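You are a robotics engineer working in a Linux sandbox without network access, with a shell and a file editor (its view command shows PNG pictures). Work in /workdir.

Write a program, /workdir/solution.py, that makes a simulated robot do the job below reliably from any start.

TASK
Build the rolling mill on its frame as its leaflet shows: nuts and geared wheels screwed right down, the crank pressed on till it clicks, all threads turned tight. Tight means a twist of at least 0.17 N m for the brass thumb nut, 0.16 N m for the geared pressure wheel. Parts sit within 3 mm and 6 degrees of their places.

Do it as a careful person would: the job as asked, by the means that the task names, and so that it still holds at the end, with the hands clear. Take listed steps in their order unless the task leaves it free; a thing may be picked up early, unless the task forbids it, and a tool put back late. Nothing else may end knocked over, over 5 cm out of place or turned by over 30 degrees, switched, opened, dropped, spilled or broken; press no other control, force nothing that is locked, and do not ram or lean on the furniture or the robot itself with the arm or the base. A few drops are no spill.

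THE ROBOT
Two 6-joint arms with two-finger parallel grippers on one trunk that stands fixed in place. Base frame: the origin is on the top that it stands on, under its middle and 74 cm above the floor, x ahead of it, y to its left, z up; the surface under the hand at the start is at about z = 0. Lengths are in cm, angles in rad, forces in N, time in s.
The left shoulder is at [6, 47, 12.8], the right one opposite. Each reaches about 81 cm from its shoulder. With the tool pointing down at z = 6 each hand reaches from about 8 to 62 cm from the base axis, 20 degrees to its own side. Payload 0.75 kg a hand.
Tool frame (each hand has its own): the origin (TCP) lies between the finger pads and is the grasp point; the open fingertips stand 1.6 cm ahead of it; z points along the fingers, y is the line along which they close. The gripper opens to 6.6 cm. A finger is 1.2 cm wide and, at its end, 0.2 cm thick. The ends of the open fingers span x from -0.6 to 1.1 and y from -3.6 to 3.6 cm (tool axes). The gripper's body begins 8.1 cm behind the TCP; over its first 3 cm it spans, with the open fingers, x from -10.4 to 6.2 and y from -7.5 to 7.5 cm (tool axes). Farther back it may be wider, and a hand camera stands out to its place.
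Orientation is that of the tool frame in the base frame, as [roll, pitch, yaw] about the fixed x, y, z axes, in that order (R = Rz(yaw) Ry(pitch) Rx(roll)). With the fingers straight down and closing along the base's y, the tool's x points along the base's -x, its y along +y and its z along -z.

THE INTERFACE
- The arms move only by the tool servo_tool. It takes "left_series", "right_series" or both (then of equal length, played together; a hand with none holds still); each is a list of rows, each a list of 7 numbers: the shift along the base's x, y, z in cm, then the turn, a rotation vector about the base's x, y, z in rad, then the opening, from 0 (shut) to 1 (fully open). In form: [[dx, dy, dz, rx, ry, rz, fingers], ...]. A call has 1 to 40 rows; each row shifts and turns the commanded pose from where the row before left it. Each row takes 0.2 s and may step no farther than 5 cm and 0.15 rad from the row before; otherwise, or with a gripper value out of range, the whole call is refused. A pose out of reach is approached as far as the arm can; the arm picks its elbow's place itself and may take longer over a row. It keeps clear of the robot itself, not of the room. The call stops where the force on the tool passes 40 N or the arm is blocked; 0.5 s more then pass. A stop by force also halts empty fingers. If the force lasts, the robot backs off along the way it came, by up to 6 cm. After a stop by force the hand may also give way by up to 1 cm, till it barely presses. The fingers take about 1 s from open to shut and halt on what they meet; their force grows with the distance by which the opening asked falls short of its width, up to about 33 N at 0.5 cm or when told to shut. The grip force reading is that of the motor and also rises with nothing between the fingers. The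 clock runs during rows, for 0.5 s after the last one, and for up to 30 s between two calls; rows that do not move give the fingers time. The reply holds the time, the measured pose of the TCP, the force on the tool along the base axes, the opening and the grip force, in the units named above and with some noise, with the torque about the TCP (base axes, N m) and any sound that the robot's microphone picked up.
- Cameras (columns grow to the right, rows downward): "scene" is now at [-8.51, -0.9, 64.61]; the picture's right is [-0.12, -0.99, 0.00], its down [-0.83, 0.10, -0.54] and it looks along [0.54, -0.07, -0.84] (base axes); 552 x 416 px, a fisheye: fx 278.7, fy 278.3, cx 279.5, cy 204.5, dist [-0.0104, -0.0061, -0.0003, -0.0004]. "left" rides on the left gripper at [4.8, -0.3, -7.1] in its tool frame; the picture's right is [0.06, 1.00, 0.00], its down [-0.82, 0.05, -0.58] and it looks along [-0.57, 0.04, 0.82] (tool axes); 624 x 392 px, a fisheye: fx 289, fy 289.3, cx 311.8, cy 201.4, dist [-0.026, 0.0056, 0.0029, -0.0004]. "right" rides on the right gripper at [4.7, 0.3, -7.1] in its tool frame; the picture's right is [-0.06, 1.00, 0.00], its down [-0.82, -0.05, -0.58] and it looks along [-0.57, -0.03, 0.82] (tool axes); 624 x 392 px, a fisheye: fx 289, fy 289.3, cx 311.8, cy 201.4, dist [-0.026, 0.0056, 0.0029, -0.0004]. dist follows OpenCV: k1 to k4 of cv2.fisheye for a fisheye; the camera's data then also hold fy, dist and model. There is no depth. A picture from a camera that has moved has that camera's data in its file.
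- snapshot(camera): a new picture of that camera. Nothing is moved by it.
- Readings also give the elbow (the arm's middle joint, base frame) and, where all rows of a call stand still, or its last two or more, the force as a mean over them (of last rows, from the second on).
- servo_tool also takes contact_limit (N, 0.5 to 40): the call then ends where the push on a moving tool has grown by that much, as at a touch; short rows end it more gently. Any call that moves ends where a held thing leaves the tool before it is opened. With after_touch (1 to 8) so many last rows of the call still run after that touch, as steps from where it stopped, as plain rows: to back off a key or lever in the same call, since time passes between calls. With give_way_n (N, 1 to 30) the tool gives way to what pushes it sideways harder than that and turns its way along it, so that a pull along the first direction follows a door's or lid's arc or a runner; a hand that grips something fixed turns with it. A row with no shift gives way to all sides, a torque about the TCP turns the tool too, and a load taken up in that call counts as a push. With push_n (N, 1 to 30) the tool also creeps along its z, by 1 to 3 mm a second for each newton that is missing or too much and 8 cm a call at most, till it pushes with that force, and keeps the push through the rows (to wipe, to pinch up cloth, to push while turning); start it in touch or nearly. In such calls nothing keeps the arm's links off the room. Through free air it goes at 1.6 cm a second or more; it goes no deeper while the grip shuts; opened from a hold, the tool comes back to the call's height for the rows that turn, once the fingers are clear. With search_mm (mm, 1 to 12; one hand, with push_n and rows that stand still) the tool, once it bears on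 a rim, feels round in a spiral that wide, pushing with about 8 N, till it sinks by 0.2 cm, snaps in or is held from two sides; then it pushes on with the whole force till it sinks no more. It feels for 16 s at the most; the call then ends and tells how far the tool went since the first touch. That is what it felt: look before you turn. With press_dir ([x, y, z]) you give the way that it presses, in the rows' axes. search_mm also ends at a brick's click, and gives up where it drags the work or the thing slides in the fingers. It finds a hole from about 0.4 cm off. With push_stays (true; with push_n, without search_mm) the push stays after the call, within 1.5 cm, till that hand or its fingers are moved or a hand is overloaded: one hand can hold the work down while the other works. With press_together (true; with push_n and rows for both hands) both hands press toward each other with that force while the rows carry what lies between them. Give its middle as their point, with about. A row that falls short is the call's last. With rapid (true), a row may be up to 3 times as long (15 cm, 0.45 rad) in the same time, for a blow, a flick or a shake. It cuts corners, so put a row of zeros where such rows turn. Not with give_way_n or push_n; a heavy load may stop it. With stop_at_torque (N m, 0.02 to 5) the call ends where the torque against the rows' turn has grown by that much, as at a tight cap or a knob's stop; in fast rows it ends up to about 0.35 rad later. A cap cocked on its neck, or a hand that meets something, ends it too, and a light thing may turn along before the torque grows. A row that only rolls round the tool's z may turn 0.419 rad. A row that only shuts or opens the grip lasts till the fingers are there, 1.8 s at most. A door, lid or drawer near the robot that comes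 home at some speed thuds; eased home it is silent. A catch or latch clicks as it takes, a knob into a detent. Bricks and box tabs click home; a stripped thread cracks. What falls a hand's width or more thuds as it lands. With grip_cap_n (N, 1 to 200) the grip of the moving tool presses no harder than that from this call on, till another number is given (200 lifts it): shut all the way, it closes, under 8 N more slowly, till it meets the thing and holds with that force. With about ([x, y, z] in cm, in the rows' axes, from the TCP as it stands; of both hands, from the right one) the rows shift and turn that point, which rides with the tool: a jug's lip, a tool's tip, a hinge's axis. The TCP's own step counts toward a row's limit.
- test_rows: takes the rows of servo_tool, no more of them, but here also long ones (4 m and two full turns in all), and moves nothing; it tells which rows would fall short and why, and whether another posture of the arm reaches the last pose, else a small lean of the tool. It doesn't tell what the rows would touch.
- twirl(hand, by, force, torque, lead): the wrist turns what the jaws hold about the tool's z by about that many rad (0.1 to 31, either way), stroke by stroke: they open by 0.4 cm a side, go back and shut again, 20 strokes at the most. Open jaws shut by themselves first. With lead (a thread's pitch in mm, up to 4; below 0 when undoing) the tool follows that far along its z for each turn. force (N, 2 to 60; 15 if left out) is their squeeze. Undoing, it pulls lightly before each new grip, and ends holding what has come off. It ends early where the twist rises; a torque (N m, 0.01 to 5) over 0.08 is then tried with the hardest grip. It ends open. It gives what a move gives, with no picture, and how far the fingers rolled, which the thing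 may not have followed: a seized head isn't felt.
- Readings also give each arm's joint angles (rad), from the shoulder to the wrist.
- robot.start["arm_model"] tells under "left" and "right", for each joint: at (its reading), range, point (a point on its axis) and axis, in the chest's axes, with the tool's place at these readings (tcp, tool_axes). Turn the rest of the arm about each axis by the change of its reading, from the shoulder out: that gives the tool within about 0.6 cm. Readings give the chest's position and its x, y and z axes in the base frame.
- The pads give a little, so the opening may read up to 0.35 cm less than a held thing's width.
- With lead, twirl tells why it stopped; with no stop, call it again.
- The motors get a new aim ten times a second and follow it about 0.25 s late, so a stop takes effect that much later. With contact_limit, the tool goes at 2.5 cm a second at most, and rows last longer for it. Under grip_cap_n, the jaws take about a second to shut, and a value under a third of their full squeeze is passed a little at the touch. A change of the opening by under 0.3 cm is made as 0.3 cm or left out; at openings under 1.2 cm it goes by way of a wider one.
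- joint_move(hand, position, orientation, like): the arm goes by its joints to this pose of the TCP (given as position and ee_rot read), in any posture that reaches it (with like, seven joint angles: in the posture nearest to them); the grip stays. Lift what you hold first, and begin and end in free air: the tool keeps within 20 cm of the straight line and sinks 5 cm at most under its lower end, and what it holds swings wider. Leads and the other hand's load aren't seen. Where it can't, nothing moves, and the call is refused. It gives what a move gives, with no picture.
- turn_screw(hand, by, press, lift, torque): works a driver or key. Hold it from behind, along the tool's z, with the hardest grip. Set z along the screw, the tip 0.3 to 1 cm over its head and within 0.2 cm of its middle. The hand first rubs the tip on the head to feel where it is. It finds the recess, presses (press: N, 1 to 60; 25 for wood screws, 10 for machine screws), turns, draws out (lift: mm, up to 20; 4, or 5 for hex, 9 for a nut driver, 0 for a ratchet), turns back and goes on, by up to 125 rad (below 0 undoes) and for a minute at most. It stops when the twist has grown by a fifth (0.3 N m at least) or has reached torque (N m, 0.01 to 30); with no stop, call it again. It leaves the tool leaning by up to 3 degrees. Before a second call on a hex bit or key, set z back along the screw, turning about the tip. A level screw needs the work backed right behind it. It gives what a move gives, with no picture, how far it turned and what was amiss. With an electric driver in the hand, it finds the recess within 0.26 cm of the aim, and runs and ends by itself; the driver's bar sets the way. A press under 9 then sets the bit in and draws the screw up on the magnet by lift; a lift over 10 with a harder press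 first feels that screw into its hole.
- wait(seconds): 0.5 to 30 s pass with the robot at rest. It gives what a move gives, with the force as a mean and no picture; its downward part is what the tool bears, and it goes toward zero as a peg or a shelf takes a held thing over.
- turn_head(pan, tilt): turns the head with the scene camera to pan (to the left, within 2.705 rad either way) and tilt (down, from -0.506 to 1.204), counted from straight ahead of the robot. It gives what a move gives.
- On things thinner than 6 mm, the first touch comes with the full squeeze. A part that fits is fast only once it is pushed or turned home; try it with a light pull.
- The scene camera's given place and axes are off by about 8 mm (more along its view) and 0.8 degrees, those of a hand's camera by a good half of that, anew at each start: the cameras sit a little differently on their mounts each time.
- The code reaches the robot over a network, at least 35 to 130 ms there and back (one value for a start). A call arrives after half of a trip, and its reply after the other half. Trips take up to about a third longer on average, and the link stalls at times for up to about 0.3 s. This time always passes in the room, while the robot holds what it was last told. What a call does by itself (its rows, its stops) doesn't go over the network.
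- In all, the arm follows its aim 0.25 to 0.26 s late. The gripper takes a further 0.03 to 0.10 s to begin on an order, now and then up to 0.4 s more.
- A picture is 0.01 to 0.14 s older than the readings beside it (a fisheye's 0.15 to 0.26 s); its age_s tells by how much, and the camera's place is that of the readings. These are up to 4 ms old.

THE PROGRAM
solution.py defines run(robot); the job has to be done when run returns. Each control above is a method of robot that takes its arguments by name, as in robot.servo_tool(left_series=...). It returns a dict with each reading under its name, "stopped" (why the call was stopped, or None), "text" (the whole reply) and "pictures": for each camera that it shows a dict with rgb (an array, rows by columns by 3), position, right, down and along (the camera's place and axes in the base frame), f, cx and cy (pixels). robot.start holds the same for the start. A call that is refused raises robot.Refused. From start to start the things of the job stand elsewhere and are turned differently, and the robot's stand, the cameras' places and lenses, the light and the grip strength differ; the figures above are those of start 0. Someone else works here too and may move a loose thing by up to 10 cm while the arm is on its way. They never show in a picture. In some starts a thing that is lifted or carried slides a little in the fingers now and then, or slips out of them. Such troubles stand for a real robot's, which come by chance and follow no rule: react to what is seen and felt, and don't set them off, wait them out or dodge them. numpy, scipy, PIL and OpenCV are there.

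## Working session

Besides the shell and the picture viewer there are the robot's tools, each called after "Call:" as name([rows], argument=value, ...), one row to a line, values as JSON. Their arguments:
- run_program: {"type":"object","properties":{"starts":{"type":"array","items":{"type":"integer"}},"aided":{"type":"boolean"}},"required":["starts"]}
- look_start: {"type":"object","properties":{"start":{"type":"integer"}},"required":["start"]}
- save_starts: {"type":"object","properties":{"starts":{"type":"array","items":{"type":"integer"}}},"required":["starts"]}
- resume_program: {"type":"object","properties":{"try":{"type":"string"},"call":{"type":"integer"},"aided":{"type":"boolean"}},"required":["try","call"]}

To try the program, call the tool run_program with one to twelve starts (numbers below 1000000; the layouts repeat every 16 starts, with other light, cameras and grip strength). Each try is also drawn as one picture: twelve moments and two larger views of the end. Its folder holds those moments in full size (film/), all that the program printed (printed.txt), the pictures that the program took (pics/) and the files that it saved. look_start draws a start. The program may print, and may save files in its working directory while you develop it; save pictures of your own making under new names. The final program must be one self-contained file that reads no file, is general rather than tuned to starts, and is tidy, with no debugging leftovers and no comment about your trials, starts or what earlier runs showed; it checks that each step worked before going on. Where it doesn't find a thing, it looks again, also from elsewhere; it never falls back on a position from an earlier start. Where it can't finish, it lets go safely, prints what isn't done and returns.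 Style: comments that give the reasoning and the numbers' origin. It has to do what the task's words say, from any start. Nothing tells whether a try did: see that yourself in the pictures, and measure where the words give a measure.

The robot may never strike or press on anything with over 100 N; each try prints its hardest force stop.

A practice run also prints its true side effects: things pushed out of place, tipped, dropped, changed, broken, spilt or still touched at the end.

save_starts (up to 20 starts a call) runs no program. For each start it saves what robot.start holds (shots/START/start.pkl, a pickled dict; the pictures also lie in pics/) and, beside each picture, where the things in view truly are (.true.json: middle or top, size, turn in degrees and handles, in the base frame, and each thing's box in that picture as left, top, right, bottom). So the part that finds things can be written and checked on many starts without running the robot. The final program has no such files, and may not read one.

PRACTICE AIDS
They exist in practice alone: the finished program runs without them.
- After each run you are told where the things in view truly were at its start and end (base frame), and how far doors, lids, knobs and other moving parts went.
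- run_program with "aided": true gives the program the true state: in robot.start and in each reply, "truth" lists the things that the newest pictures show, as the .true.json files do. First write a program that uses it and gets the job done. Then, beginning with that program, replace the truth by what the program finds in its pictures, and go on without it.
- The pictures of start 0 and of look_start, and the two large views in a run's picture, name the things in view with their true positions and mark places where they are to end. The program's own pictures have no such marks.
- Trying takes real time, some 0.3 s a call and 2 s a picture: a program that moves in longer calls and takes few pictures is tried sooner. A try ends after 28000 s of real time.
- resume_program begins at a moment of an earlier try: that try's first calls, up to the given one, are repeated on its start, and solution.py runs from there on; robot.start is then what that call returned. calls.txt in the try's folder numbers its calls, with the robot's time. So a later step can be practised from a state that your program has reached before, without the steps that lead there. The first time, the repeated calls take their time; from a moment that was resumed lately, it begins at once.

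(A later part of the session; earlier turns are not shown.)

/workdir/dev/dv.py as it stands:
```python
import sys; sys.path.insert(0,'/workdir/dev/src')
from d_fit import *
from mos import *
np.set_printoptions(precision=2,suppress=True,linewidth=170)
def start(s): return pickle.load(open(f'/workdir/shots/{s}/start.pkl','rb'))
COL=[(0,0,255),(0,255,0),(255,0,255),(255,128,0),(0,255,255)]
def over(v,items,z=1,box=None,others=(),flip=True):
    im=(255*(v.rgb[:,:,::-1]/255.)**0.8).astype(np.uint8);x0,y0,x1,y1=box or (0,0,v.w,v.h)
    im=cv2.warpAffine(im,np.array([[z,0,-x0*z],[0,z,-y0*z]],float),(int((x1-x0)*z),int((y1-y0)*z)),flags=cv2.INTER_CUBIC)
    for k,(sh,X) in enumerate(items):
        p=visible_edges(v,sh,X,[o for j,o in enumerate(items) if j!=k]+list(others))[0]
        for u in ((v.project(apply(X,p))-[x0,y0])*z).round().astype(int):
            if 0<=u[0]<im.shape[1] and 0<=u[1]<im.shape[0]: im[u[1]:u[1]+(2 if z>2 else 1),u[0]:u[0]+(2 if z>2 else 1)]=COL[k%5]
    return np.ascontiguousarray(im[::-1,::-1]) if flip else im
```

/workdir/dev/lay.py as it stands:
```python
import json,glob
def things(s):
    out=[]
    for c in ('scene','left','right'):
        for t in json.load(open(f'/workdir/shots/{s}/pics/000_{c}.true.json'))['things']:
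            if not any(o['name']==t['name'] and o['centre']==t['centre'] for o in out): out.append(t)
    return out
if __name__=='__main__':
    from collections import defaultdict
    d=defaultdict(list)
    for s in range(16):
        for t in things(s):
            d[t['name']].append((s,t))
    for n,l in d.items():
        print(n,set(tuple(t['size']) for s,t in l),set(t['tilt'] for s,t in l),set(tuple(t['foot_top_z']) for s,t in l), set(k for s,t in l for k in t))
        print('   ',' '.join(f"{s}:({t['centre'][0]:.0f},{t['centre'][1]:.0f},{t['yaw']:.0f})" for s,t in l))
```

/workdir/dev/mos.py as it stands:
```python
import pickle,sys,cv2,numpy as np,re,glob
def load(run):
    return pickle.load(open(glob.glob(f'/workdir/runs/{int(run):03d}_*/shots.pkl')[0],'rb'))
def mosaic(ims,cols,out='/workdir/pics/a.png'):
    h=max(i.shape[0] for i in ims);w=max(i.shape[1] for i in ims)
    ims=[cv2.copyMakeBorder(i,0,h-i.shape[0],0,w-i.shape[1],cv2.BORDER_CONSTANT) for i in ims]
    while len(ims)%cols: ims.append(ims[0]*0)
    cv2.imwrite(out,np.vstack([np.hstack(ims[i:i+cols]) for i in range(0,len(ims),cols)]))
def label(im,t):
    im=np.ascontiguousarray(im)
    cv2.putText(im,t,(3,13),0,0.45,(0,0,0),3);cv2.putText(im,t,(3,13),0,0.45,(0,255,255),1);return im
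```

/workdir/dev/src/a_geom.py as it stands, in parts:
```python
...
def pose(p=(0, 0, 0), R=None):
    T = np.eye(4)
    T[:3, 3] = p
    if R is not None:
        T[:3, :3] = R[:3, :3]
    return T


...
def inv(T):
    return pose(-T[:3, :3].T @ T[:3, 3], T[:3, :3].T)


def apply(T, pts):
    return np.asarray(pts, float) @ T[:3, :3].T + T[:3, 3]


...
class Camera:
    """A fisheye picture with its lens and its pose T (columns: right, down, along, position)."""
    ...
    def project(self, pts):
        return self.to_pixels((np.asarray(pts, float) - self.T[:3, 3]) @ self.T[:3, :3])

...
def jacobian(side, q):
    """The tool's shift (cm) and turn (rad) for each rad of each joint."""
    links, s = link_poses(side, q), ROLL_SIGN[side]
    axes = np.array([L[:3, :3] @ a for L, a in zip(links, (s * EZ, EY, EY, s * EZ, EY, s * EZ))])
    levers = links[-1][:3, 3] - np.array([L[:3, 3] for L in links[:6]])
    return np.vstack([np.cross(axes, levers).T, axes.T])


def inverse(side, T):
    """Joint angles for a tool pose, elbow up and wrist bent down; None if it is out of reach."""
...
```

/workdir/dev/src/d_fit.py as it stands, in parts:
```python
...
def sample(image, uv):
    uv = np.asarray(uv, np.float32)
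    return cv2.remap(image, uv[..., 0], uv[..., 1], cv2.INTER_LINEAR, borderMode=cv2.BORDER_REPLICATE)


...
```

View /workdir/start0/pics/000_scene.png

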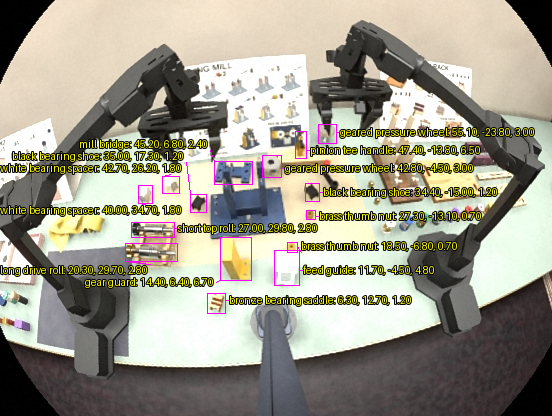

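```bash
cd /workdir/dev; python lay.py; cat t7.py; ls ../pics ../runs/005_start0 ../runs/006_start0; cat ../solution.py | tail -80
```

```text
bronze bearing saddle {(2.3, 4.0, 2.3)} {0} {(0.0, 2.3)} {'yaw', 'size', 'tilt', 'foot_top_z', 'centre', 'name', 'box'}
    0:(6,13,-110) 0:(56,29,-128) 1:(45,16,-32) 1:(41,30,122) 2:(41,26,174) 2:(50,32,-136) 3:(43,2,-74) 3:(26,14,-95) 4:(44,11,76) 4:(47,20,143) 5:(15,6,1) 5:(40,28,-150) 6:(38,21,32) 6:(31,39,-122) 7:(46,3,164) 7:(46,17,0) 8:(33,29,0) 8:(58,26,-24) 9:(54,35,-71) 9:(11,13,26) 10:(12,16,1) 10:(4,32,-115) 11:(11,22,-142) 11:(46,7,-170) 12:(51,27,-174) 12:(35,29,-57) 13:(6,10,56) 13:(48,3,90) 14:(48,27,-69) 14:(57,52,-78) 15:(18,29,115) 15:(45,26,-7)
long drive roll {(3.5, 3.5, 14.3)} {90} {(0.9, 4.7)} {'yaw', 'size', 'tilt', 'foot_top_z', 'centre', 'name', 'box'}
    0:(20,30,-8) 1:(13,17,-4) 2:(23,24,1) 3:(11,7,27) 4:(32,37,-17) 5:(22,25,6) 6:(19,22,15) 7:(27,17,-28) 8:(15,14,-39) 9:(16,26,32) 10:(31,34,8) 11:(24,25,4) 12:(18,18,1) 13:(27,29,27) 14:(24,50,-8) 15:(25,24,-11)
white bearing spacer {(2.3, 4.0, 3.6)} {0} {(0.0, 3.7)} {'yaw', 'size', 'tilt', 'foot_top_z', 'centre', 'name', 'box'}
    0:(40,35,79) 0:(43,26,136) 1:(44,45,157) 1:(46,0,77) 2:(45,6,29) 2:(36,-10,85) 3:(27,24,-7) 3:(40,-4,-155) 4:(44,50,116) 4:(22,37,-27) 5:(42,38,19) 5:(53,28,-115) 6:(5,13,-177) 6:(48,38,44) 7:(45,-6,36) 7:(32,29,74) 8:(44,26,-153) 8:(40,18,27) 9:(48,26,152) 9:(46,-0,-84) 10:(18,22,15) 10:(23,34,-147) 11:(34,42,-86) 11:(51,33,-14) 12:(19,-4,-30) 12:(46,-1,-146) 13:(48,26,178) 13:(12,12,165) 14:(40,51,-24) 14:(41,32,166) 15:(46,31,74) 15:(46,8,-96)
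short top roll {(3.5, 3.5, 12.3)} {90} {(0.9, 4.7)} {'yaw', 'size', 'tilt', 'foot_top_z', 'centre', 'name', 'box'}
    0:(27,30,-8) 1:(20,18,-4) 2:(29,25,1) 3:(16,11,27) 4:(39,36,-17) 5:(29,27,6) 6:(25,24,15) 7:(33,14,-28) 8:(20,11,-39) 9:(21,30,32) 10:(38,36,8) 11:(31,26,4) 12:(24,18,1) 13:(33,33,27) 14:(30,50,-8) 15:(32,24,-11)
black bearing shoe {(2.3, 4.0, 2.3)} {0} {(0.0, 2.3)} {'yaw', 'size', 'tilt', 'foot_top_z', 'centre', 'name', 'box'}
    0:(34,-15,113) 0:(35,17,-120) 1:(47,7,12) 1:(56,31,157) 2:(8,22,117) 2:(51,41,60) 3:(9,23,-120) 3:(36,15,117) 4:(19,15,-41) 4:(33,-1,-122) 5:(10,9,-36) 5:(35,38,-84) 6:(48,28,75) 6:(42,9,26) 7:(41,24,-6) 7:(38,34,156) 8:(43,11,24) 8:(47,-2,171) 9:(44,13,11) 9:(44,6,107) 10:(46,22,62) 10:(45,40,143) 11:(43,29,-73) 11:(10,29,-62) 12:(21,-17,-71) 12:(33,22,134) 13:(44,16,-93) 13:(20,7,130) 14:(43,43,-152) 14:(3,33,-115) 15:(41,18,169) 15:(44,3,-100)
mill bridge {(10.6, 7.6, 4.8)} {0} {(0.0, 4.8)} {'yaw', 'size', 'tilt', 'foot_top_z', 'centre', 'name', 'box'}
    0:(45,7,79) 1:(31,-18,-99) 2:(29,-19,-82) 3:(30,-25,-87) 4:(25,-15,154) 5:(17,-4,170) 6:(26,-17,-18) 7:(28,-26,-105) 8:(30,-28,-74) 9:(28,-14,174) 10:(31,-6,-96) 11:(12,6,80) 12:(7,-27,-83) 13:(31,-18,-88) 14:(5,20,-66) 15:(34,-16,-102)
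pinion tee handle {(2.6, 6.4, 7.4)} {0} {(2.8, 10.2)} {'yaw', 'size', 'tilt', 'foot_top_z', 'centre', 'name', 'box'}
    0:(47,-14,88) 1:(47,-13,90) 2:(46,-21,79) 3:(46,-28,95) 4:(46,-8,90) 5:(46,-18,90) 6:(46,-20,95) 7:(46,-24,89) 8:(46,-28,90) 9:(47,-15,83) 10:(46,-6,93) 11:(45,-18,100) 12:(46,-22,82) 13:(47,-19,93) 14:(47,-0,91) 15:(44,-22,99)
gear guard {(4.6, 5.2, 13.4)} {0} {(0.0, 13.4)} {'yaw', 'size', 'tilt', 'foot_top_z', 'centre', 'name', 'box'}
    0:(14,6,83) 1:(21,-1,-90) 2:(43,18,22) 3:(10,-8,173) 4:(59,-20,-12) 5:(46,0,107) 6:(-0,-17,148) 7:(38,-23,-90) 8:(18,-10,19) 9:(20,6,43) 10:(46,10,159) 11:(46,15,116) 12:(31,-24,128) 13:(8,-12,130) 14:(38,5,-161) 15:(17,-21,76)
feed guide {(4.8, 5.1, 9.6)} {0} {(0.0, 9.6)} {'yaw', 'size', 'tilt', 'foot_top_z', 'centre', 'name', 'box'}
    0:(12,-4,-103) 1:(13,-2,86) 2:(8,-7,-55) 3:(11,-30,140) 4:(7,-15,-176) 5:(31,-14,-66) 6:(38,-14,-89) 7:(39,-16,97) 8:(41,-43,-24) 9:(23,-25,-30) 10:(12,-9,63) 11:(9,-6,43) 12:(10,-11,56) 13:(18,-11,81) 14:(25,-5,152) 15:(14,11,75)
brass thumb nut {(2.3, 2.3, 1.4)} {0} {(0.0, 1.4)} {'yaw', 'size', 'tilt', 'foot_top_z', 'centre', 'name', 'box'}
    0:(27,-13,-122) 0:(18,-7,69) 1:(17,-8,178) 1:(18,-17,108) 2:(14,1,-31) 2:(16,-10,62) 3:(19,-15,116) 3:(23,-33,76) 4:(18,8,48) 4:(14,4,-41) 5:(16,-15,41) 5:(27,-22,124) 6:(17,-0,109) 6:(13,-23,-91) 7:(12,-19,-53) 7:(3,-14,-151) 8:(15,-17,74) 8:(7,-16,54) 9:(21,-1,155) 9:(6,-9,-60) 10:(18,5,106) 10:(8,3,43) 11:(18,-11,113) 11:(27,-19,70) 12:(21,-22,-68) 12:(16,-27,60) 13:(19,-2,145) 13:(19,-22,122) 14:(16,20,22) 14:(19,8,53) 15:(15,4,-40) 15:(13,-10,-156)
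geared pressure wheel {(5.3, 5.3, 6.0)} {0} {(0.5, 6.5), (0.0, 6.0)} {'yaw', 'size', 'tilt', 'foot_top_z', 'centre', 'name', 'box'}
    0:(43,-4,-173) 0:(55,-24,93) 1:(47,-6,90) 1:(48,-29,146) 2:(47,-14,79) 2:(48,-30,115) 3:(44,-12,118) 3:(46,-35,95) 4:(45,4,14) 4:(54,-11,-93) 5:(46,-10,90) 5:(46,-32,2) 6:(46,-2,2) 6:(48,-31,60) 7:(46,-18,89) 7:(54,-43,-19) 8:(46,-12,-75) 8:(56,-37,130) 9:(48,-8,83) 9:(47,-31,-37) 10:(45,1,93) 10:(45,-22,-110) 11:(44,-12,100) 11:(45,-29,-131) 12:(45,-11,-52) 12:(45,-34,66) 13:(40,-11,-20) 13:(51,-28,-30) 14:(45,15,132) 14:(50,-8,-78) 15:(39,-5,-177) 15:(50,-28,128)
from ba import *
from scipy.optimize import least_squares
V,obs,P=pickle.load(open('ba5c.pkl','rb'))
# nominal mounts from all saved pictures
NOM={}
for side in('left','right'):
    Ms=[]
    for d in [pickle.load(open(f'../shots/{s}/start.pkl','rb')) for s in range(16)]+[s for s in load(5) if s['cam']==side]:
        T=pose(d[side+'_position'],Rotation.from_euler('xyz',d[side+'_ee_rot']).as_matrix());Ms.append(inv(T)@Camera(d['pictures'][side]).T)
    NOM[side]=M=pose(np.median([m[:3,3] for m in Ms],0),Rotation.from_matrix([m[:3,:3] for m in Ms]).mean().as_matrix());print(side,M[:3,3].round(3).tolist(),log_rot(M).round(4).tolist(),np.std([m[:3,3] for m in Ms],0),np.std([log_rot(m@inv(M)) for m in Ms],0)*1000)
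MT={}
for side in('left','right'):
    W=[v for v in V if v.side==side and v.rms[2]>1000 and v.rms[1]>.55];M=NOM[side]
    Q=[inverse(side,v.T0@inv(M)) for v in W]
    def res(x,show=False):
        r=[]
        for q,v in zip(Q,W):
            T=pose(SHOULDER[side])@twist(x[12:])@pose(-SHOULDER[side])@forward(side,q+x[:6])@M@twist(x[6:12])
            r.append(np.r_[T[:3,3]-v.T[:3,3],np.degrees(log_rot(T@inv(v.T)))])
        r=np.array(r)
        if show: return r
        return np.r_[(r/[.025,.025,.025,.06,.06,.06]).ravel(),x/np.r_[[.02]*6,[.4]*3,[.01]*3,[.3]*3+[.01]*3]]
    x=least_squares(res,np.zeros(18),loss='soft_l1').x;MT[side]=M@twist(x[6:12]);print(res(x,1).std(0),MT[side][:3,3],np.degrees(x[:6]),np.degrees(x[9:12]),x[12:15],np.degrees(x[15:]))
    if side=='left':
        q=inverse('left',pose([48.07,41.88,1.62],Rotation.from_euler('xyz',[-3.126,.018,3.14]).as_matrix()));print('touch',pose(SHOULDER[side])@twist(x[12:])@pose(-SHOULDER[side])@forward(side,q+x[:6]))
F=[(mkview(s),s['left_gripper_width']) for s in load(6)[:6]]+[(v,6.6) for v in V if v.i in(12,13,17,51,54,61,57)]
def edges(d,w):
    P=[];T=[]
    for s in(1,-1):
        far=lambda u:vec(d[6]-d[7]*u,s*(w/2+d[0]+d[1]*u),d[8]-u);near=lambda u:vec(d[4]+d[5]*u,s*(w/2+d[0]+d[1]*u),d[8]-u);out=lambda u:vec(d[4]+d[5]*u,s*(w/2+d[2]+d[3]*u),d[8]-u)
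        for a,b,n in((far(.1),far(7),40),(near(.5),near(5),20),(out(.1),out(5),40),(far(0),near(0),12)):
            for k in spread(0,1,1/n): P.append(a+k*(b-a));T.append(unit(b-a))
    return np.array(P),np.array(T)
x=np.r_[0,.1,.1,.42,.83,.195,-.16,.36,1.6,np.zeros(12)]
for reach,sig in [(10,4)]*5+[(5,2)]*3+[(3,1)]*3:
    def cam(v,x): v.T=twist(x[9:15] if v.side=='left' else x[15:])@MT[v.side]
    ms=[]
    for v,w in F:
        cam(v,x);uv,n=edge_pixels(v,np.eye(4),*edges(x,w));off,st=steps_across(v,uv,n,reach);ww=st**3/(1+(off/sig)**2)**2;r=off[np.arange(len(uv)),ww.argmax(1)];ms.append((uv+n*r[:,None],n,np.sqrt(ww.max(1))*(uv[:,1]<388)))
    def res(x):
        r=[]
        for (v,w),(u,n,ww) in zip(F,ms): cam(v,x);r.append(((v.project(edges(x,w)[0])-u)*n).sum(1)*ww)
        return np.concatenate(r+[x[9:]/([.02]*3+[.001,.001,.01]+[.02]*3+[.001,.001,.01])])
    o=least_squares(res,x);x=o.x
print(x[:9].round(3).tolist(),x[9:].round(3).tolist(),o.fun.std())
ims=[]
for v,w in F[0],F[4]:
    cam(v,x);im=(255*(v.rgb[:,:,::-1]/255.)**0.55).astype(np.uint8)
    for u in v.project(edges(x,w)[0]).round().astype(int):
        if u[1]<392: im[u[1],u[0]]=(0,0,255)
    ims.append(im)
mosaic(ims,2)
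# inner-face outline points of the bulge
v,w=F[2];cam(v,x)
for u in [(985,181),(935,183),(905,205),(889,260),(900,320),(990,256),(928,277),(1102,124)]:
    d=v.T[:3,:3]@v.rays(vec((u[0]-811)/1.3,u[1]/1.3+110));print(v.T[:3,3]+d*(-(w/2+.65)-v.T[1,3])/d[1])
../pics:
a.png
b.png

../runs/005_start0:
calls.txt
film
film.png
pics
printed.txt
shots.pkl
solution.py

../runs/006_start0:
calls.txt
film
film.png
log.pkl
pics
printed.txt
shots.pkl
solution.py
        q0=None
        for t in np.linspace(0,1,20):
            T=blend(A,Bb,t)
            if t>0 and not s.ok(h,T,1.7): return False
            q=inverse(h,T)
            if q0 is not None and np.abs(q-q0).max()>0.6: return False
            q0=q
        return True
    def move(s,h,T,g=None,step=3,quiet=False,**kw):
        A=s.cmd[h]; d=T[:3,3]-A[:3,3]; w=log_rot(T[:3,:3]@A[:3,:3].T)
        if g is not None: s.g[h]=g
        n=int(max(1,np.ceil(norm(d)/step),np.ceil(norm(w)/0.13)))
        rows=[[*(d/n),*(w/n),s.g[h]]]*n+[[0]*6+[s.g[h]]]*3
        s.last=s.r.servo_tool(**{h+'_series':[list(map(float,r)) for r in rows]},**kw)
        s.cmd[h]=T; M=s.pose(h)
        if not quiet or s.last['stopped'] or norm(M[:3,3]-T[:3,3])>2: print('move',h,T[:3,3],'err',M[:3,3]-T[:3,3],round(angle_between(M,T),2),s.last['stopped'],s.last[h+'_force'],s.last['time_s'])
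        if norm(M[:3,3]-T[:3,3])>2.5: s.cmd[h]=M; print(s.last['text'])
        return s.last
    def goto(s,h,T):
        A=s.cmd[h]; home=shift(28,22 if h=='left' else -18,24)@DOWN
        for way in ([T],[shift(z=6)@A,shift(z=6)@T,T],[shift(z=6)@A,home,shift(z=6)@T,T],[shift(z=12)@A,home,shift(z=12)@T,T],[home,T]):
            if all(s.path_ok(h,a,b) for a,b in zip([A]+way,way)):
                for W in way: s.move(h,W,quiet=True)
                return True
        return False
    def snap(s,c,name):
        r=s.r.snapshot(camera=c); d=dict(s.last); d.update(r); d['name']=name; d['cam']=c; s.shots.append(d)
        return r
    def save(s): pickle.dump(s.shots,open('shots.pkl','wb'))
    def look(s,h,name,target,az,el,dist,rolls=(0,30,-30,60,-60,90,-90,130,-130,180),up=(20,30,10)):
        d=vec(math.cos(math.radians(az))*math.cos(math.radians(el)),math.sin(math.radians(az))*math.cos(math.radians(el)),-math.sin(math.radians(el)))
        right=vec(-math.sin(math.radians(az)),math.cos(math.radians(az)),0)
        for k in (1,1.2,1.45,1.8):
          for u in up:
            for roll in rolls:
                C=pose(np.array(target)-d*dist*k,np.array([right,np.cross(d,right),d]).T)@turn(EZ,roll)@turn(EX,-u)
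                T=C@inv(CAM[h])
                if s.ok(h,T) and s.goto(h,T):
                    s.snap(h,f'{name}_{az}_{el}'); return True
        print('no view',name,az,el)
def run(robot):
    b=B(robot);log=[];t0=time.time();c0=time.process_time()
    h='left'
    def sv(rows,tag,**kw):
        rows=[list(map(float,r)) for r in rows]
        for r in rows: b.cmd[h]=pose(b.cmd[h][:3,3]+r[:3],exp_rot(r[3:6])@b.cmd[h][:3,:3])
        b.last=robot.servo_tool(left_series=rows,**kw);log.append((tag,b.cmd[h].copy(),b.last,time.time()-t0));return b.last
    def tx(r): print('\n'.join(l for l in r['text'].split('\n') if not l.startswith(('right','chest','head','left_elbow'))))
    print(robot.test_rows(left_series=[[1,0,0,0,0,0,1],[60,0,0,0,0,0,1]]))
    b.move('right',shift(25,-35,32)@DOWN)
    b.move('left',shift(32,8,21)@DOWN)
    for i in range(3): sv([[0]*6+[1]],'rest')
    for ax in (2,0,1):
        for s in [1]*5+[-1]*10+[1]*5:
            d=np.zeros(7);d[6]=1;d[ax]=0.2*s;sv([d],f'step{ax}')
    for s in [1]*4+[-1]*8+[1]*4: sv([[0,0,0,0,0,.01*s,1]],'yaw')
    for s in (1,-1):
        sv([[0,0,3*s,0,0,0,1]],'big')
        for i in range(3): sv([[0]*6+[1]],'rest')
        b.last=robot.wait(seconds=5);log.append(('wait',b.cmd[h].copy(),b.last,time.time()-t0))
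    print('real',time.time()-t0,b.last['time_s'],len(log))
    b.move('left',shift(48,40,21)@DOWN)
    b.move('left',shift(48,42,5)@DOWN)
    for g in (1,.8,.6,.45,.3,.15,0):
        r=sv([[0]*6+[g]],'grip');print(g,r['left_gripper_width'],r['left_finger_force'],r['time_s']);b.snap('left',f'grip{g}')
    tx(sv([[0,0,-.3,0,0,0,0]]*20,'touch',contact_limit=4))
    tx(sv([[0]*7],'rest'))
    print(robot.test_rows(left_series=[[0,0,0,0,0,0,1]]))
    tx(sv([[0,0,1,0,0,0,0]]*2,'up'))
    tx(sv([[0]*7]*10,'push',push_n=5))
    tx(sv([[0]*7],'rest'))
    tx(sv([[0,0,1,0,0,0,0]]*2,'up'))
    for i in range(12): sv([[0,0,-.4,0,0,0,0]],'press')
    b.snap('left','pressed')
    sv([[0,0,1,0,0,0,0]]*4,'up')
    tx(sv([[0]*7]*5,'search',push_n=6,search_mm=3))
    tx(sv([[0]*7],'rest'))
    tx(sv([[0,0,1,0,0,0,0]]*3,'up'))
    print('real',time.time()-t0,b.last['time_s'],len(log))
    b.save();pickle.dump(log,open('log.pkl','wb'))
```

```bash
cd /workdir/dev; cat > t11.py <<'E'
from dv import *
L=pickle.load(open('../runs/006_start0/log.pkl','rb'))
E=[];TAU=[];tags=[];Q=[];QC=[]
for tag,cmd,r,t in L:
    if tag in('grip',): break
    M=pose(r['left_position'],Rotation.from_euler('xyz',r['left_ee_rot']).as_matrix())
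    q=np.delete(r['left_joint angles'],2);qm=inverse('left',M);qc=inverse('left',cmd)
    J=jacobian('left',q);F=np.array(r.get('left_mean force',r['left_force']))
    tau=J[:3].T@F/100+J[3:].T@np.array(r['left_wrist_torque'])
    E.append(qc-q);TAU.append(tau);tags.append(tag);Q.append(q);QC.append(qc)
    if len(E)<64 and len(E)>20: print(tag,((q-Q[0])*1000).round(0),((qm-q)*1000).round(0),((qc-q)*1000).round(0),tau,M[:3,3])
E=np.array(E);TAU=np.array(TAU)
for j in range(6):
    k,b=np.polyfit(E[:,j],TAU[:,j],1);print(j,k,-b/k,(TAU[:,j]-k*E[:,j]-b).std())
print(L[0][2]['text'])
E
python t11.py
```

```text
step2 [ -2.   4.  27.   0. -18.   0.] [ 0. -1.  2. -1. -0. -1.] [ -1.   6. -26.  -2.  12.  -0.] [0.18 0.6  1.33 0.09 0.78 0.02] [31.77  8.22 20.12]
step2 [ -2.   4.  26.   0. -14.   0.] [ 1. -1. -0. -1. -1.  0.] [ -1.   7. -33.  -2.  15.  -0.] [-0.24  0.7   1.48 -0.03  0.81  0.01] [31.74  8.21 20.21]
step2 [-2.  4. 10.  0. -2.  0.] [ 1. -1.  0. -3.  0.  0.] [ -1.   7. -24.  -2.  10.  -0.] [ 0.01  1.22  1.92 -0.04  0.95  0.03] [31.75  8.2  20.67]
step0 [-2.  4.  7.  0. -2. -2.] [ 1. -1.  1. -2.  0.  2.] [ -5.  12. -29.  -2.  12.  -2.] [0.04 0.8  2.02 0.   1.31 0.02] [31.79  8.18 20.74]
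step0 [-3.  7. -4.  0.  3. -4.] [-0. -1.  1. -0. -1.  0.] [ -7.  14. -25.  -2.  10.  -3.] [0.12 0.56 1.93 0.07 1.4  0.06] [31.9   8.1  20.91]
step0 [-7. 11. -9.  0.  5. -9.] [-1. -1.  2. -0. -2.  0.] [ -7.  15. -28.  -2.  11.  -2.] [0.23 0.71 1.94 0.11 1.28 0.09] [32.15  8.15 20.87]
step0 [-10.  14. -13.   0.   5. -11.] [ 1. -1. -1. -2. -1.  1.] [ -7.  16. -31.  -2.  14.  -3.] [-0.23  0.86  2.29 -0.1   1.51  0.06] [32.27  8.1  20.88]
step0 [-14.  19. -25.   0.  10. -14.] [ 1.  1.  0. -2. -1.  0.] [ -7.  16. -27.  -2.  12.  -4.] [-0.1   0.95  2.17  0.05  1.38  0.05] [32.5   8.08 20.92]
step0 [-14.  21. -25.   0.  10. -14.] [ 1. -1. -1. -1. -1.  0.] [ -3.   9. -19.  -2.   9.  -0.] [ 0.1  -0.19 -0.06  0.05  0.1   0.02] [32.52  8.06 20.93]
step0 [-14.  21. -25.   0.   7. -14.] [ 1. -2.  1. -2. -2.  0.] [  0.   5. -12.  -2.   9.   3.] [-0.18 -0.29 -0.94 -0.09 -0.62  0.  ] [32.54  8.04 20.92]
step0 [-14.  21. -18.   0.   3. -13.] [ 0. -0. -1. -1.  2.  1.] [  4.  -0. -11.  -2.  10.   6.] [-0.15 -0.82 -1.68 -0.08 -1.   -0.05] [32.51  8.09 20.67]
step0 [-12.  19. -14.   0.   3. -11.] [ 1.  2. -2. -1.  2.  1.] [ 5. -3. -8. -2.  7.  7.] [-0.09 -0.35 -1.78 -0.05 -1.33 -0.04] [32.38  8.06 20.59]
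step0 [-9. 19. -7.  0.  0. -7.] [ 1.  1. -1. -1.  0.  0.] [ 6. -8. -7. -2.  8.  7.] [-0.11 -0.52 -2.1  -0.03 -1.54 -0.04] [32.25  8.03 20.4 ]
step0 [-5. 19. -2.  0. -2. -4.] [ 1.  2. -3. -1.  2.  1.] [  5. -12.  -5.  -2.   7.   7.] [ 0.14 -0.33 -1.87  0.02 -1.43 -0.06] [32.06  7.97 20.28]
step0 [ 0. 14.  1.  0. -2.  0.] [ 0.  1.  1. -3.  0.  2.] [  4. -12.  -1.  -2.   5.   7.] [-0.01 -0.5  -1.99  0.02 -1.46 -0.06] [31.84  7.97 20.36]
step0 [ 2.  9. 10.  0. -4.  3.] [ 0.  1. -1. -3. -0.  1.] [  6. -11.  -3.  -2.   4.   8.] [-0.05 -0.32 -1.95 -0.03 -1.49 -0.06] [31.7   8.03 20.37]
step0 [ 5.  2. 21.  0. -7.  7.] [-0.  0. -0. -3. -1. -1.] [ 6. -9. -7. -2.  5.  7.] [-0.35 -0.22 -1.79 -0.15 -1.4  -0.03] [31.49  8.11 20.38]
step0 [  9.  -2.  29.   0. -13.  10.] [ 1.  1. -1. -2.  0.  3.] [ 6. -9. -8. -2.  8.  8.] [ 0.08 -0.12 -1.98  0.03 -1.62 -0.07] [31.24  8.03 20.3 ]
step0 [  9.  -2.  29.   0. -13.  12.] [ 1.  1. -0. -2.  0.  1.] [  2.  -5. -15.  -2.  11.   2.] [-0.01  0.23 -0.26  0.01 -0.39 -0.03] [31.23  8.03 20.3 ]
step0 [  9.  -2.  29.   0. -11.  12.] [ 1.  1. -1. -1. -0.  1.] [ -1.  -0. -22.  -2.  11.  -1.] [-0.32  0.59  0.49 -0.09  0.08 -0.  ] [31.22  8.05 20.32]
step0 [ 9. -2. 27.  0. -9. 10.] [ 1.  0. -1. -2.  1.  1.] [ -5.   4. -27.  -2.  12.  -3.] [-0.    1.37  1.75  0.03  0.71  0.05] [31.21  8.1  20.38]
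step0 [ 7. -2. 21.  0. -6.  7.] [ 1. -0. -1. -1.  1. -0.] [ -7.   9. -28.  -2.  11.  -4.] [0.13 1.03 1.86 0.11 1.05 0.05] [31.32  8.1  20.6 ]
step0 [ 4. -2. 12.  0. -4.  3.] [-1.  0. -0. -1.  1. -0.] [ -7.  13. -26.  -2.  12.  -3.] [0.59 0.65 1.99 0.29 1.35 0.06] [31.55  8.12 20.83]
step1 [ 0. -2. 12.  0. -4.  0.] [ 1. -1.  2. -2. -3. -0.] [ -6.   6. -16.  -2.   8.  -3.] [ 0.17 -0.02 -0.52  0.1  -0.4   0.05] [31.67  8.17 20.82]
step1 [-3. -2. 12.  0. -6. -4.] [ 0.  0.  0. -2. -0.  0.] [-5. -0. -5. -2.  6. -1.] [ 0.08 -0.62 -1.12  0.1  -0.6   0.09] [31.82  8.24 20.82]
step1 [ -3.  -2.  24.   0. -11.  -6.] [-1.  1. -1. -3.  1.  2.] [-7. -7. -6. -2.  7. -1.] [ 0.14 -0.74 -1.96  0.11 -1.25  0.05] [31.81  8.34 20.48]
step1 [ -9.  -3.  33.   0. -14.  -9.] [ 0. -1.  1. -2. -4. -0.] [ -4. -13.  -5.  -2.   6.  -1.] [-0.07 -0.29 -1.89  0.   -1.43  0.02] [31.94  8.53 20.25]
step1 [-10. -12.  47.   0. -20. -11.] [ 0. -2.  1. -2. -1.  1.] [ -5. -11.  -9.  -2.   9.  -1.] [ 0.48 -0.47 -2.23  0.25 -1.61  0.07] [31.84  8.77 20.3 ]
step1 [-10. -14.  47.   0. -20. -11.] [ 0. -0.  2. -3.  0.  1.] [ -3.  -2. -19.  -2.  12.   1.] [ 0.42  0.44  0.01  0.19 -0.28  0.04] [31.83  8.81 20.3 ]
step1 [-10. -14.  40.   0. -13. -11.] [-0. -0.  0. -2. -1.  0.] [ -0.   5. -22.  -2.   9.   4.] [0.13 0.88 1.77 0.09 1.   0.01] [31.85  8.8  20.54]
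step1 [-10. -14.  31.   0.  -9. -11.] [ 1.  1. -0. -2.  0.  1.] [  2.  12. -24.  -2.   9.   6.] [-0.4   0.96  1.99 -0.17  1.16 -0.03] [31.88  8.71 20.79]
step1 [-10. -12.  26.  -2.  -7. -11.] [ 0.  1. -1.  1.  0.  1.] [  4.  16. -30.  -0.  11.   8.] [-0.22  0.25  1.82 -0.09  1.42 -0.06] [31.91  8.65 20.88]
step1 [-10.  -5.  17.  -2.  -6.  -9.] [ 1.  0. -2.  1.  2.  1.] [  7.  16. -31.  -0.  14.   9.] [-0.2   0.86  2.1  -0.09  1.3  -0.05] [31.98  8.5  20.86]
step1 [-7.  2.  5. -2.  0. -6.] [ 1. -1.  0. -1. -1.  1.] [  6.  16. -30.  -0.  12.   8.] [ 0.18  1.26  2.5   0.06  1.46 -0.06] [31.98  8.3  20.88]
step1 [-3.  9. -7. -2.  5. -4.] [-1. -1.  1.  0. -2.  2.] [  4.  16. -30.  -0.  11.   8.] [-0.49  0.98  1.94 -0.2   1.14 -0.07] [31.98  8.07 20.92]
step1 [ -3.  14. -16.  -2.   7.  -2.] [-0. -0.  1.  0. -1.  0.] [  7.  19. -32.  -0.  13.   9.] [-0.06  0.8   2.26 -0.05  1.52 -0.04] [32.03  7.94 20.92]
step1 [  0.  23. -28.  -2.  10.   0.] [-1. -2.  4.  0. -2.  1.] [  6.  17. -32.  -0.  14.   9.] [-0.1   1.06  2.18 -0.03  1.33 -0.06] [32.03  7.73 20.86]
step1 [  4.  30. -41.  -2.  15.   5.] [ 0. -0.  1.  0. -0.  1.] [  4.  17. -30.  -0.  14.   6.] [ 0.08  0.39  1.7   0.06  1.3  -0.04] [31.96  7.43 20.9 ]
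step1 [  4.  33. -44.  -2.  17.   5.] [ 0. -1.  2.  0. -2.  0.] [  2.   7. -16.  -0.   7.   4.] [-0.26 -0.25  0.11 -0.1   0.24 -0.06] [31.99  7.39 20.86]
step1 [  4.  33. -42.  -2.  14.   5.] [-0. -1. -0.  1. -1.  0.] [-0. -0. -6. -0.  6.  2.] [-0.34 -1.12 -1.73 -0.11 -0.89  0.01] [32.01  7.36 20.84]
step1 [  4.  33. -30.  -2.  10.   5.] [ 0. -0. -1. -1. -1.  0.] [-3. -8. -7. -0.  6. -1.] [-0.05 -0.74 -2.31 -0.02 -1.6   0.01] [31.96  7.46 20.48]
step1 [  4.  26. -16.  -2.   5.   5.] [-0.  1. -1.  0. -1.  0.] [-5. -8. -9. -0.  7. -3.] [-0.2  -0.2  -2.09 -0.07 -1.73  0.05] [31.85  7.62 20.31]
step1 [ 4. 21. -4. -2.  0.  3.] [-0. -2.  1.  0. -1.  2.] [ -7. -10. -10.  -0.   8.  -3.] [-0.13 -0.74 -2.2  -0.03 -1.5   0.05] [31.75  7.79 20.29]
0 -16.826885933878785 -0.001708796142416375 0.22676278116736706
1 33.34088455376306 0.0006659130726956536 0.5623509727651449
2 -150.33898518013478 -0.016606490725925405 0.6534266663448
3 -2.0348424395408213 0.007998168228245098 0.10986918564476446
4 181.46547992849872 0.008569732056656384 0.8190277117672563
5 -8.25956450344354 0.0017438554511979465 0.026139572070434974
time_s: 5.1
left_position: [31.79, 8.06, 21.12]
left_ee_rot: [-3.136, 0.002, 3.14]
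left_force: [1.5, -2.7, 3.1]
left_mean force: [1.36, -2.7, 2.23]
left_wrist_torque: [0.01, 0.08, 0.02]
left_gripper_width: 6.61
left_finger_force: 0.1
left_joint angles: [0.986, 0.382, 0.0, 1.1, 0.002, 1.655, 0.983]
left_elbow: [15.21, 33.1, 38.39]
right_position: [25.01, -34.86, 32.2]
right_ee_rot: [3.136, 0.003, 3.14]
right_force: [1.7, 2.8, 1.8]
right_mean force: [1.99, 2.08, 2.04]
right_wrist_torque: [-0.02, -0.1, -0.06]
right_gripper_width: 6.61
right_finger_force: 0.2
right_joint angles: [0.565, -0.394, 0.0, 1.648, 0.003, 1.885, 0.569]
right_elbow: [0.9, -50.2, 42.8]
left joints allow a turn about the tool's z of: [4.014, -1.92]
chest position: [-0.0, -0.02, 12.8]
chest axes: [[1.0, 0.0, 0.0], [0.0, 1.0, 0.0], [0.0, 0.0, 1.0]]
head pan, tilt: [-0.12, 0.998]
```

```bash
cd /workdir; ls runs/005_start0/film | head -20; python - <<'E'
import sys; sys.path.insert(0,'dev')
from mos import *
S=load(5)
print([(i,s['name'],s['cam']) for i,s in enumerate(S)])
print(S[0]['pictures'][S[0]['cam']].keys())
print({k:v for k,v in S[0]['pictures'][S[0]['cam']].items() if k!='rgb'})
E
```

```text
00_0s.png
01_27s.png
02_47s.png
03_70s.png
04_96s.png
05_113s.png
06_142s.png
07_173s.png
08_222s.png
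09_275s.png
10_322s.png
11_386s.png
[(0, 'leaf12_0_50', 'left'), (1, 'leaf3_-15_20', 'left'), (2, 'frame_0_85', 'left'), (3, 'frame_0_55', 'left'), (4, 'frame_-45_50', 'left'), (5, 'frame_-90_45', 'left'), (6, 'frame_-90_30', 'left'), (7, 'frame_-135_50', 'left'), (8, 'frame_-90_70', 'left'), (9, 'frame_-170_60', 'left'), (10, 'frametop_0_88', 'left'), (11, 'frametop_-90_45', 'left'), (12, 'saddle_0_88', 'left'), (13, 'saddle_0_45', 'left'), (14, 'saddle_-50_45', 'left'), (15, 'saddle_50_45', 'left'), (16, 'saddle_-100_50', 'left'), (17, 'spacer_0_88', 'left'), (18, 'spacer_0_45', 'left'), (19, 'spacer_-50_45', 'left'), (20, 'spacer_50_45', 'left'), (21, 'spacer_-100_50', 'left'), (22, 'shoe_0_88', 'left'), (23, 'shoe_0_45', 'left'), (24, 'shoe_-50_45', 'left'), (25, 'shoe_-100_50', 'left'), (26, 'rolls_0_88', 'left'), (27, 'rolls_0_50', 'left'), (28, 'rolls_-90_45', 'left'), (29, 'rolls_90_55', 'left'), (30, 'rolls_-45_50', 'left'), (31, 'rolls_180_60', 'left'), (32, 'rollend_0_88', 'left'), (33, 'rollend_20_50', 'left'), (34, 'rollend_70_55', 'left'), (35, 'guard_0_88', 'left'), (36, 'guard_-90_45', 'left'), (37, 'guard_-50_40', 'left'), (38, 'guard_-130_45', 'left'), (39, 'guard_-90_25', 'left'), (40, 'leafabove_0_55', 'right'), (41, 'leaf4_15_20', 'right'), (42, 'frame_45_50', 'right'), (43, 'frame_90_45', 'right'), (44, 'frame_90_30', 'right'), (45, 'frame_135_50', 'right'), (46, 'frame_90_70', 'right'), (47, 'bridge_90_35', 'right'), (48, 'tee_0_88', 'right'), (49, 'tee_0_40', 'right'), (50, 'tee_135_45', 'right'), (51, 'wheel_0_88', 'right'), (52, 'crank_0_88', 'right'), (53, 'crank_0_40', 'right'), (54, 'guide_0_88', 'right'), (55, 'guide_45_35', 'right'), (56, 'guide_90_35', 'right'), (57, 'guide_135_45', 'right'), (58, 'guard_0_88', 'right'), (59, 'guard_90_35',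 'right'), (60, 'guard_135_45', 'right'), (61, 'nut_0_88', 'right'), (62, 'nut_60_45', 'right'), (63, 'hand_90_0', 'right'), (64, 'hand_90_0', 'right')]
dict_keys(['position', 'right', 'down', 'along', 'f', 'cx', 'cy', 'fy', 'dist', 'model', 'age_s', 'rgb'])
{'position': array([44.95, 11.36, 15.91]), 'right': array([ 0.0021,  1.    , -0.0047]), 'down': array([0.7441, 0.0016, 0.668 ]), 'along': array([ 0.668 , -0.0049, -0.7441]), 'f': 289.0, 'cx': 311.8, 'cy': 201.4, 'fy': 289.3, 'dist': array([-0.026 ,  0.0056,  0.0029, -0.0004]), 'model': 'fisheye', 'age_s': 0.242}
```

View /workdir/runs/005_start0/film.png

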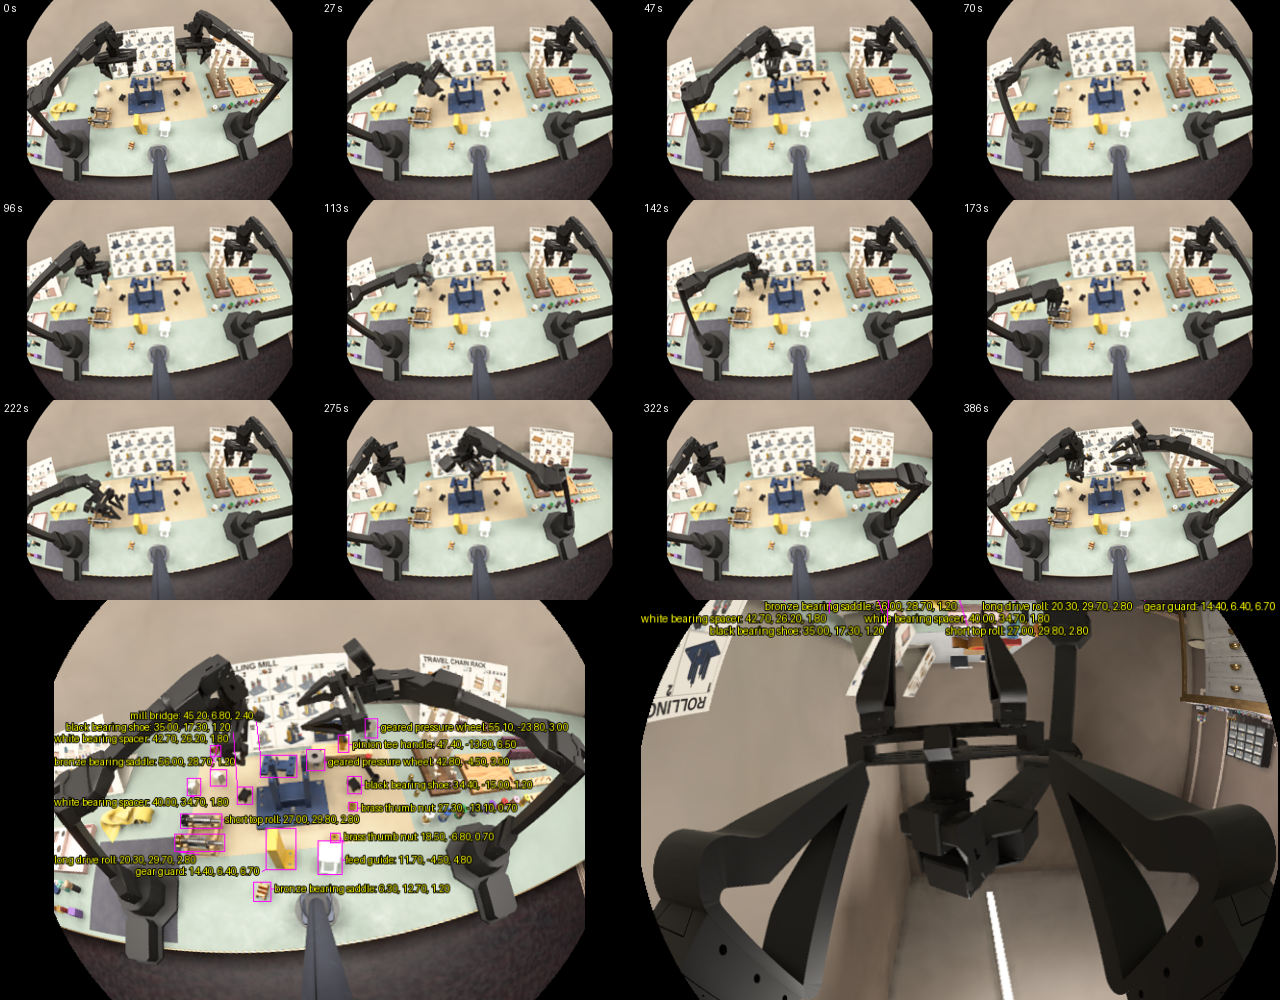

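```bash
cd /workdir/dev; cat > t12.py <<'E'
from dv import *
S=load(5)
ims=[]
for i in (63,64):
    s=S[i];c=Camera(s['pictures']['right'])
    T=pose(s['left_position'],Rotation.from_euler('xyz',s['left_ee_rot']).as_matrix())
    eye=apply(inv(T),c.T[:3,3]);print(eye)
    ax=0 if abs(eye[1])>abs(eye[0]) else 1
    a,b=np.meshgrid(np.arange(-13,13,.05),np.arange(-24,4,.05))
    P=np.zeros(a.shape+(3,));P[...,ax]=a;P[...,2]=b
    im=sample(c.rgb,c.project(apply(T,P)))[:,:,::-1]
    im=(255*(im/255.)**.55).astype(np.uint8)
    im[::40,::4]=(0,255,255);im[::4,20::40]=(0,255,255);im[480,:]=(0,0,255);im[:,260]=(0,0,255)
    ims.append(im)
mosaic(ims,2)
E
python t12.py
```

```text
[  1.13 -22.57  -5.16]
[22.38  0.78 -6.12]
```

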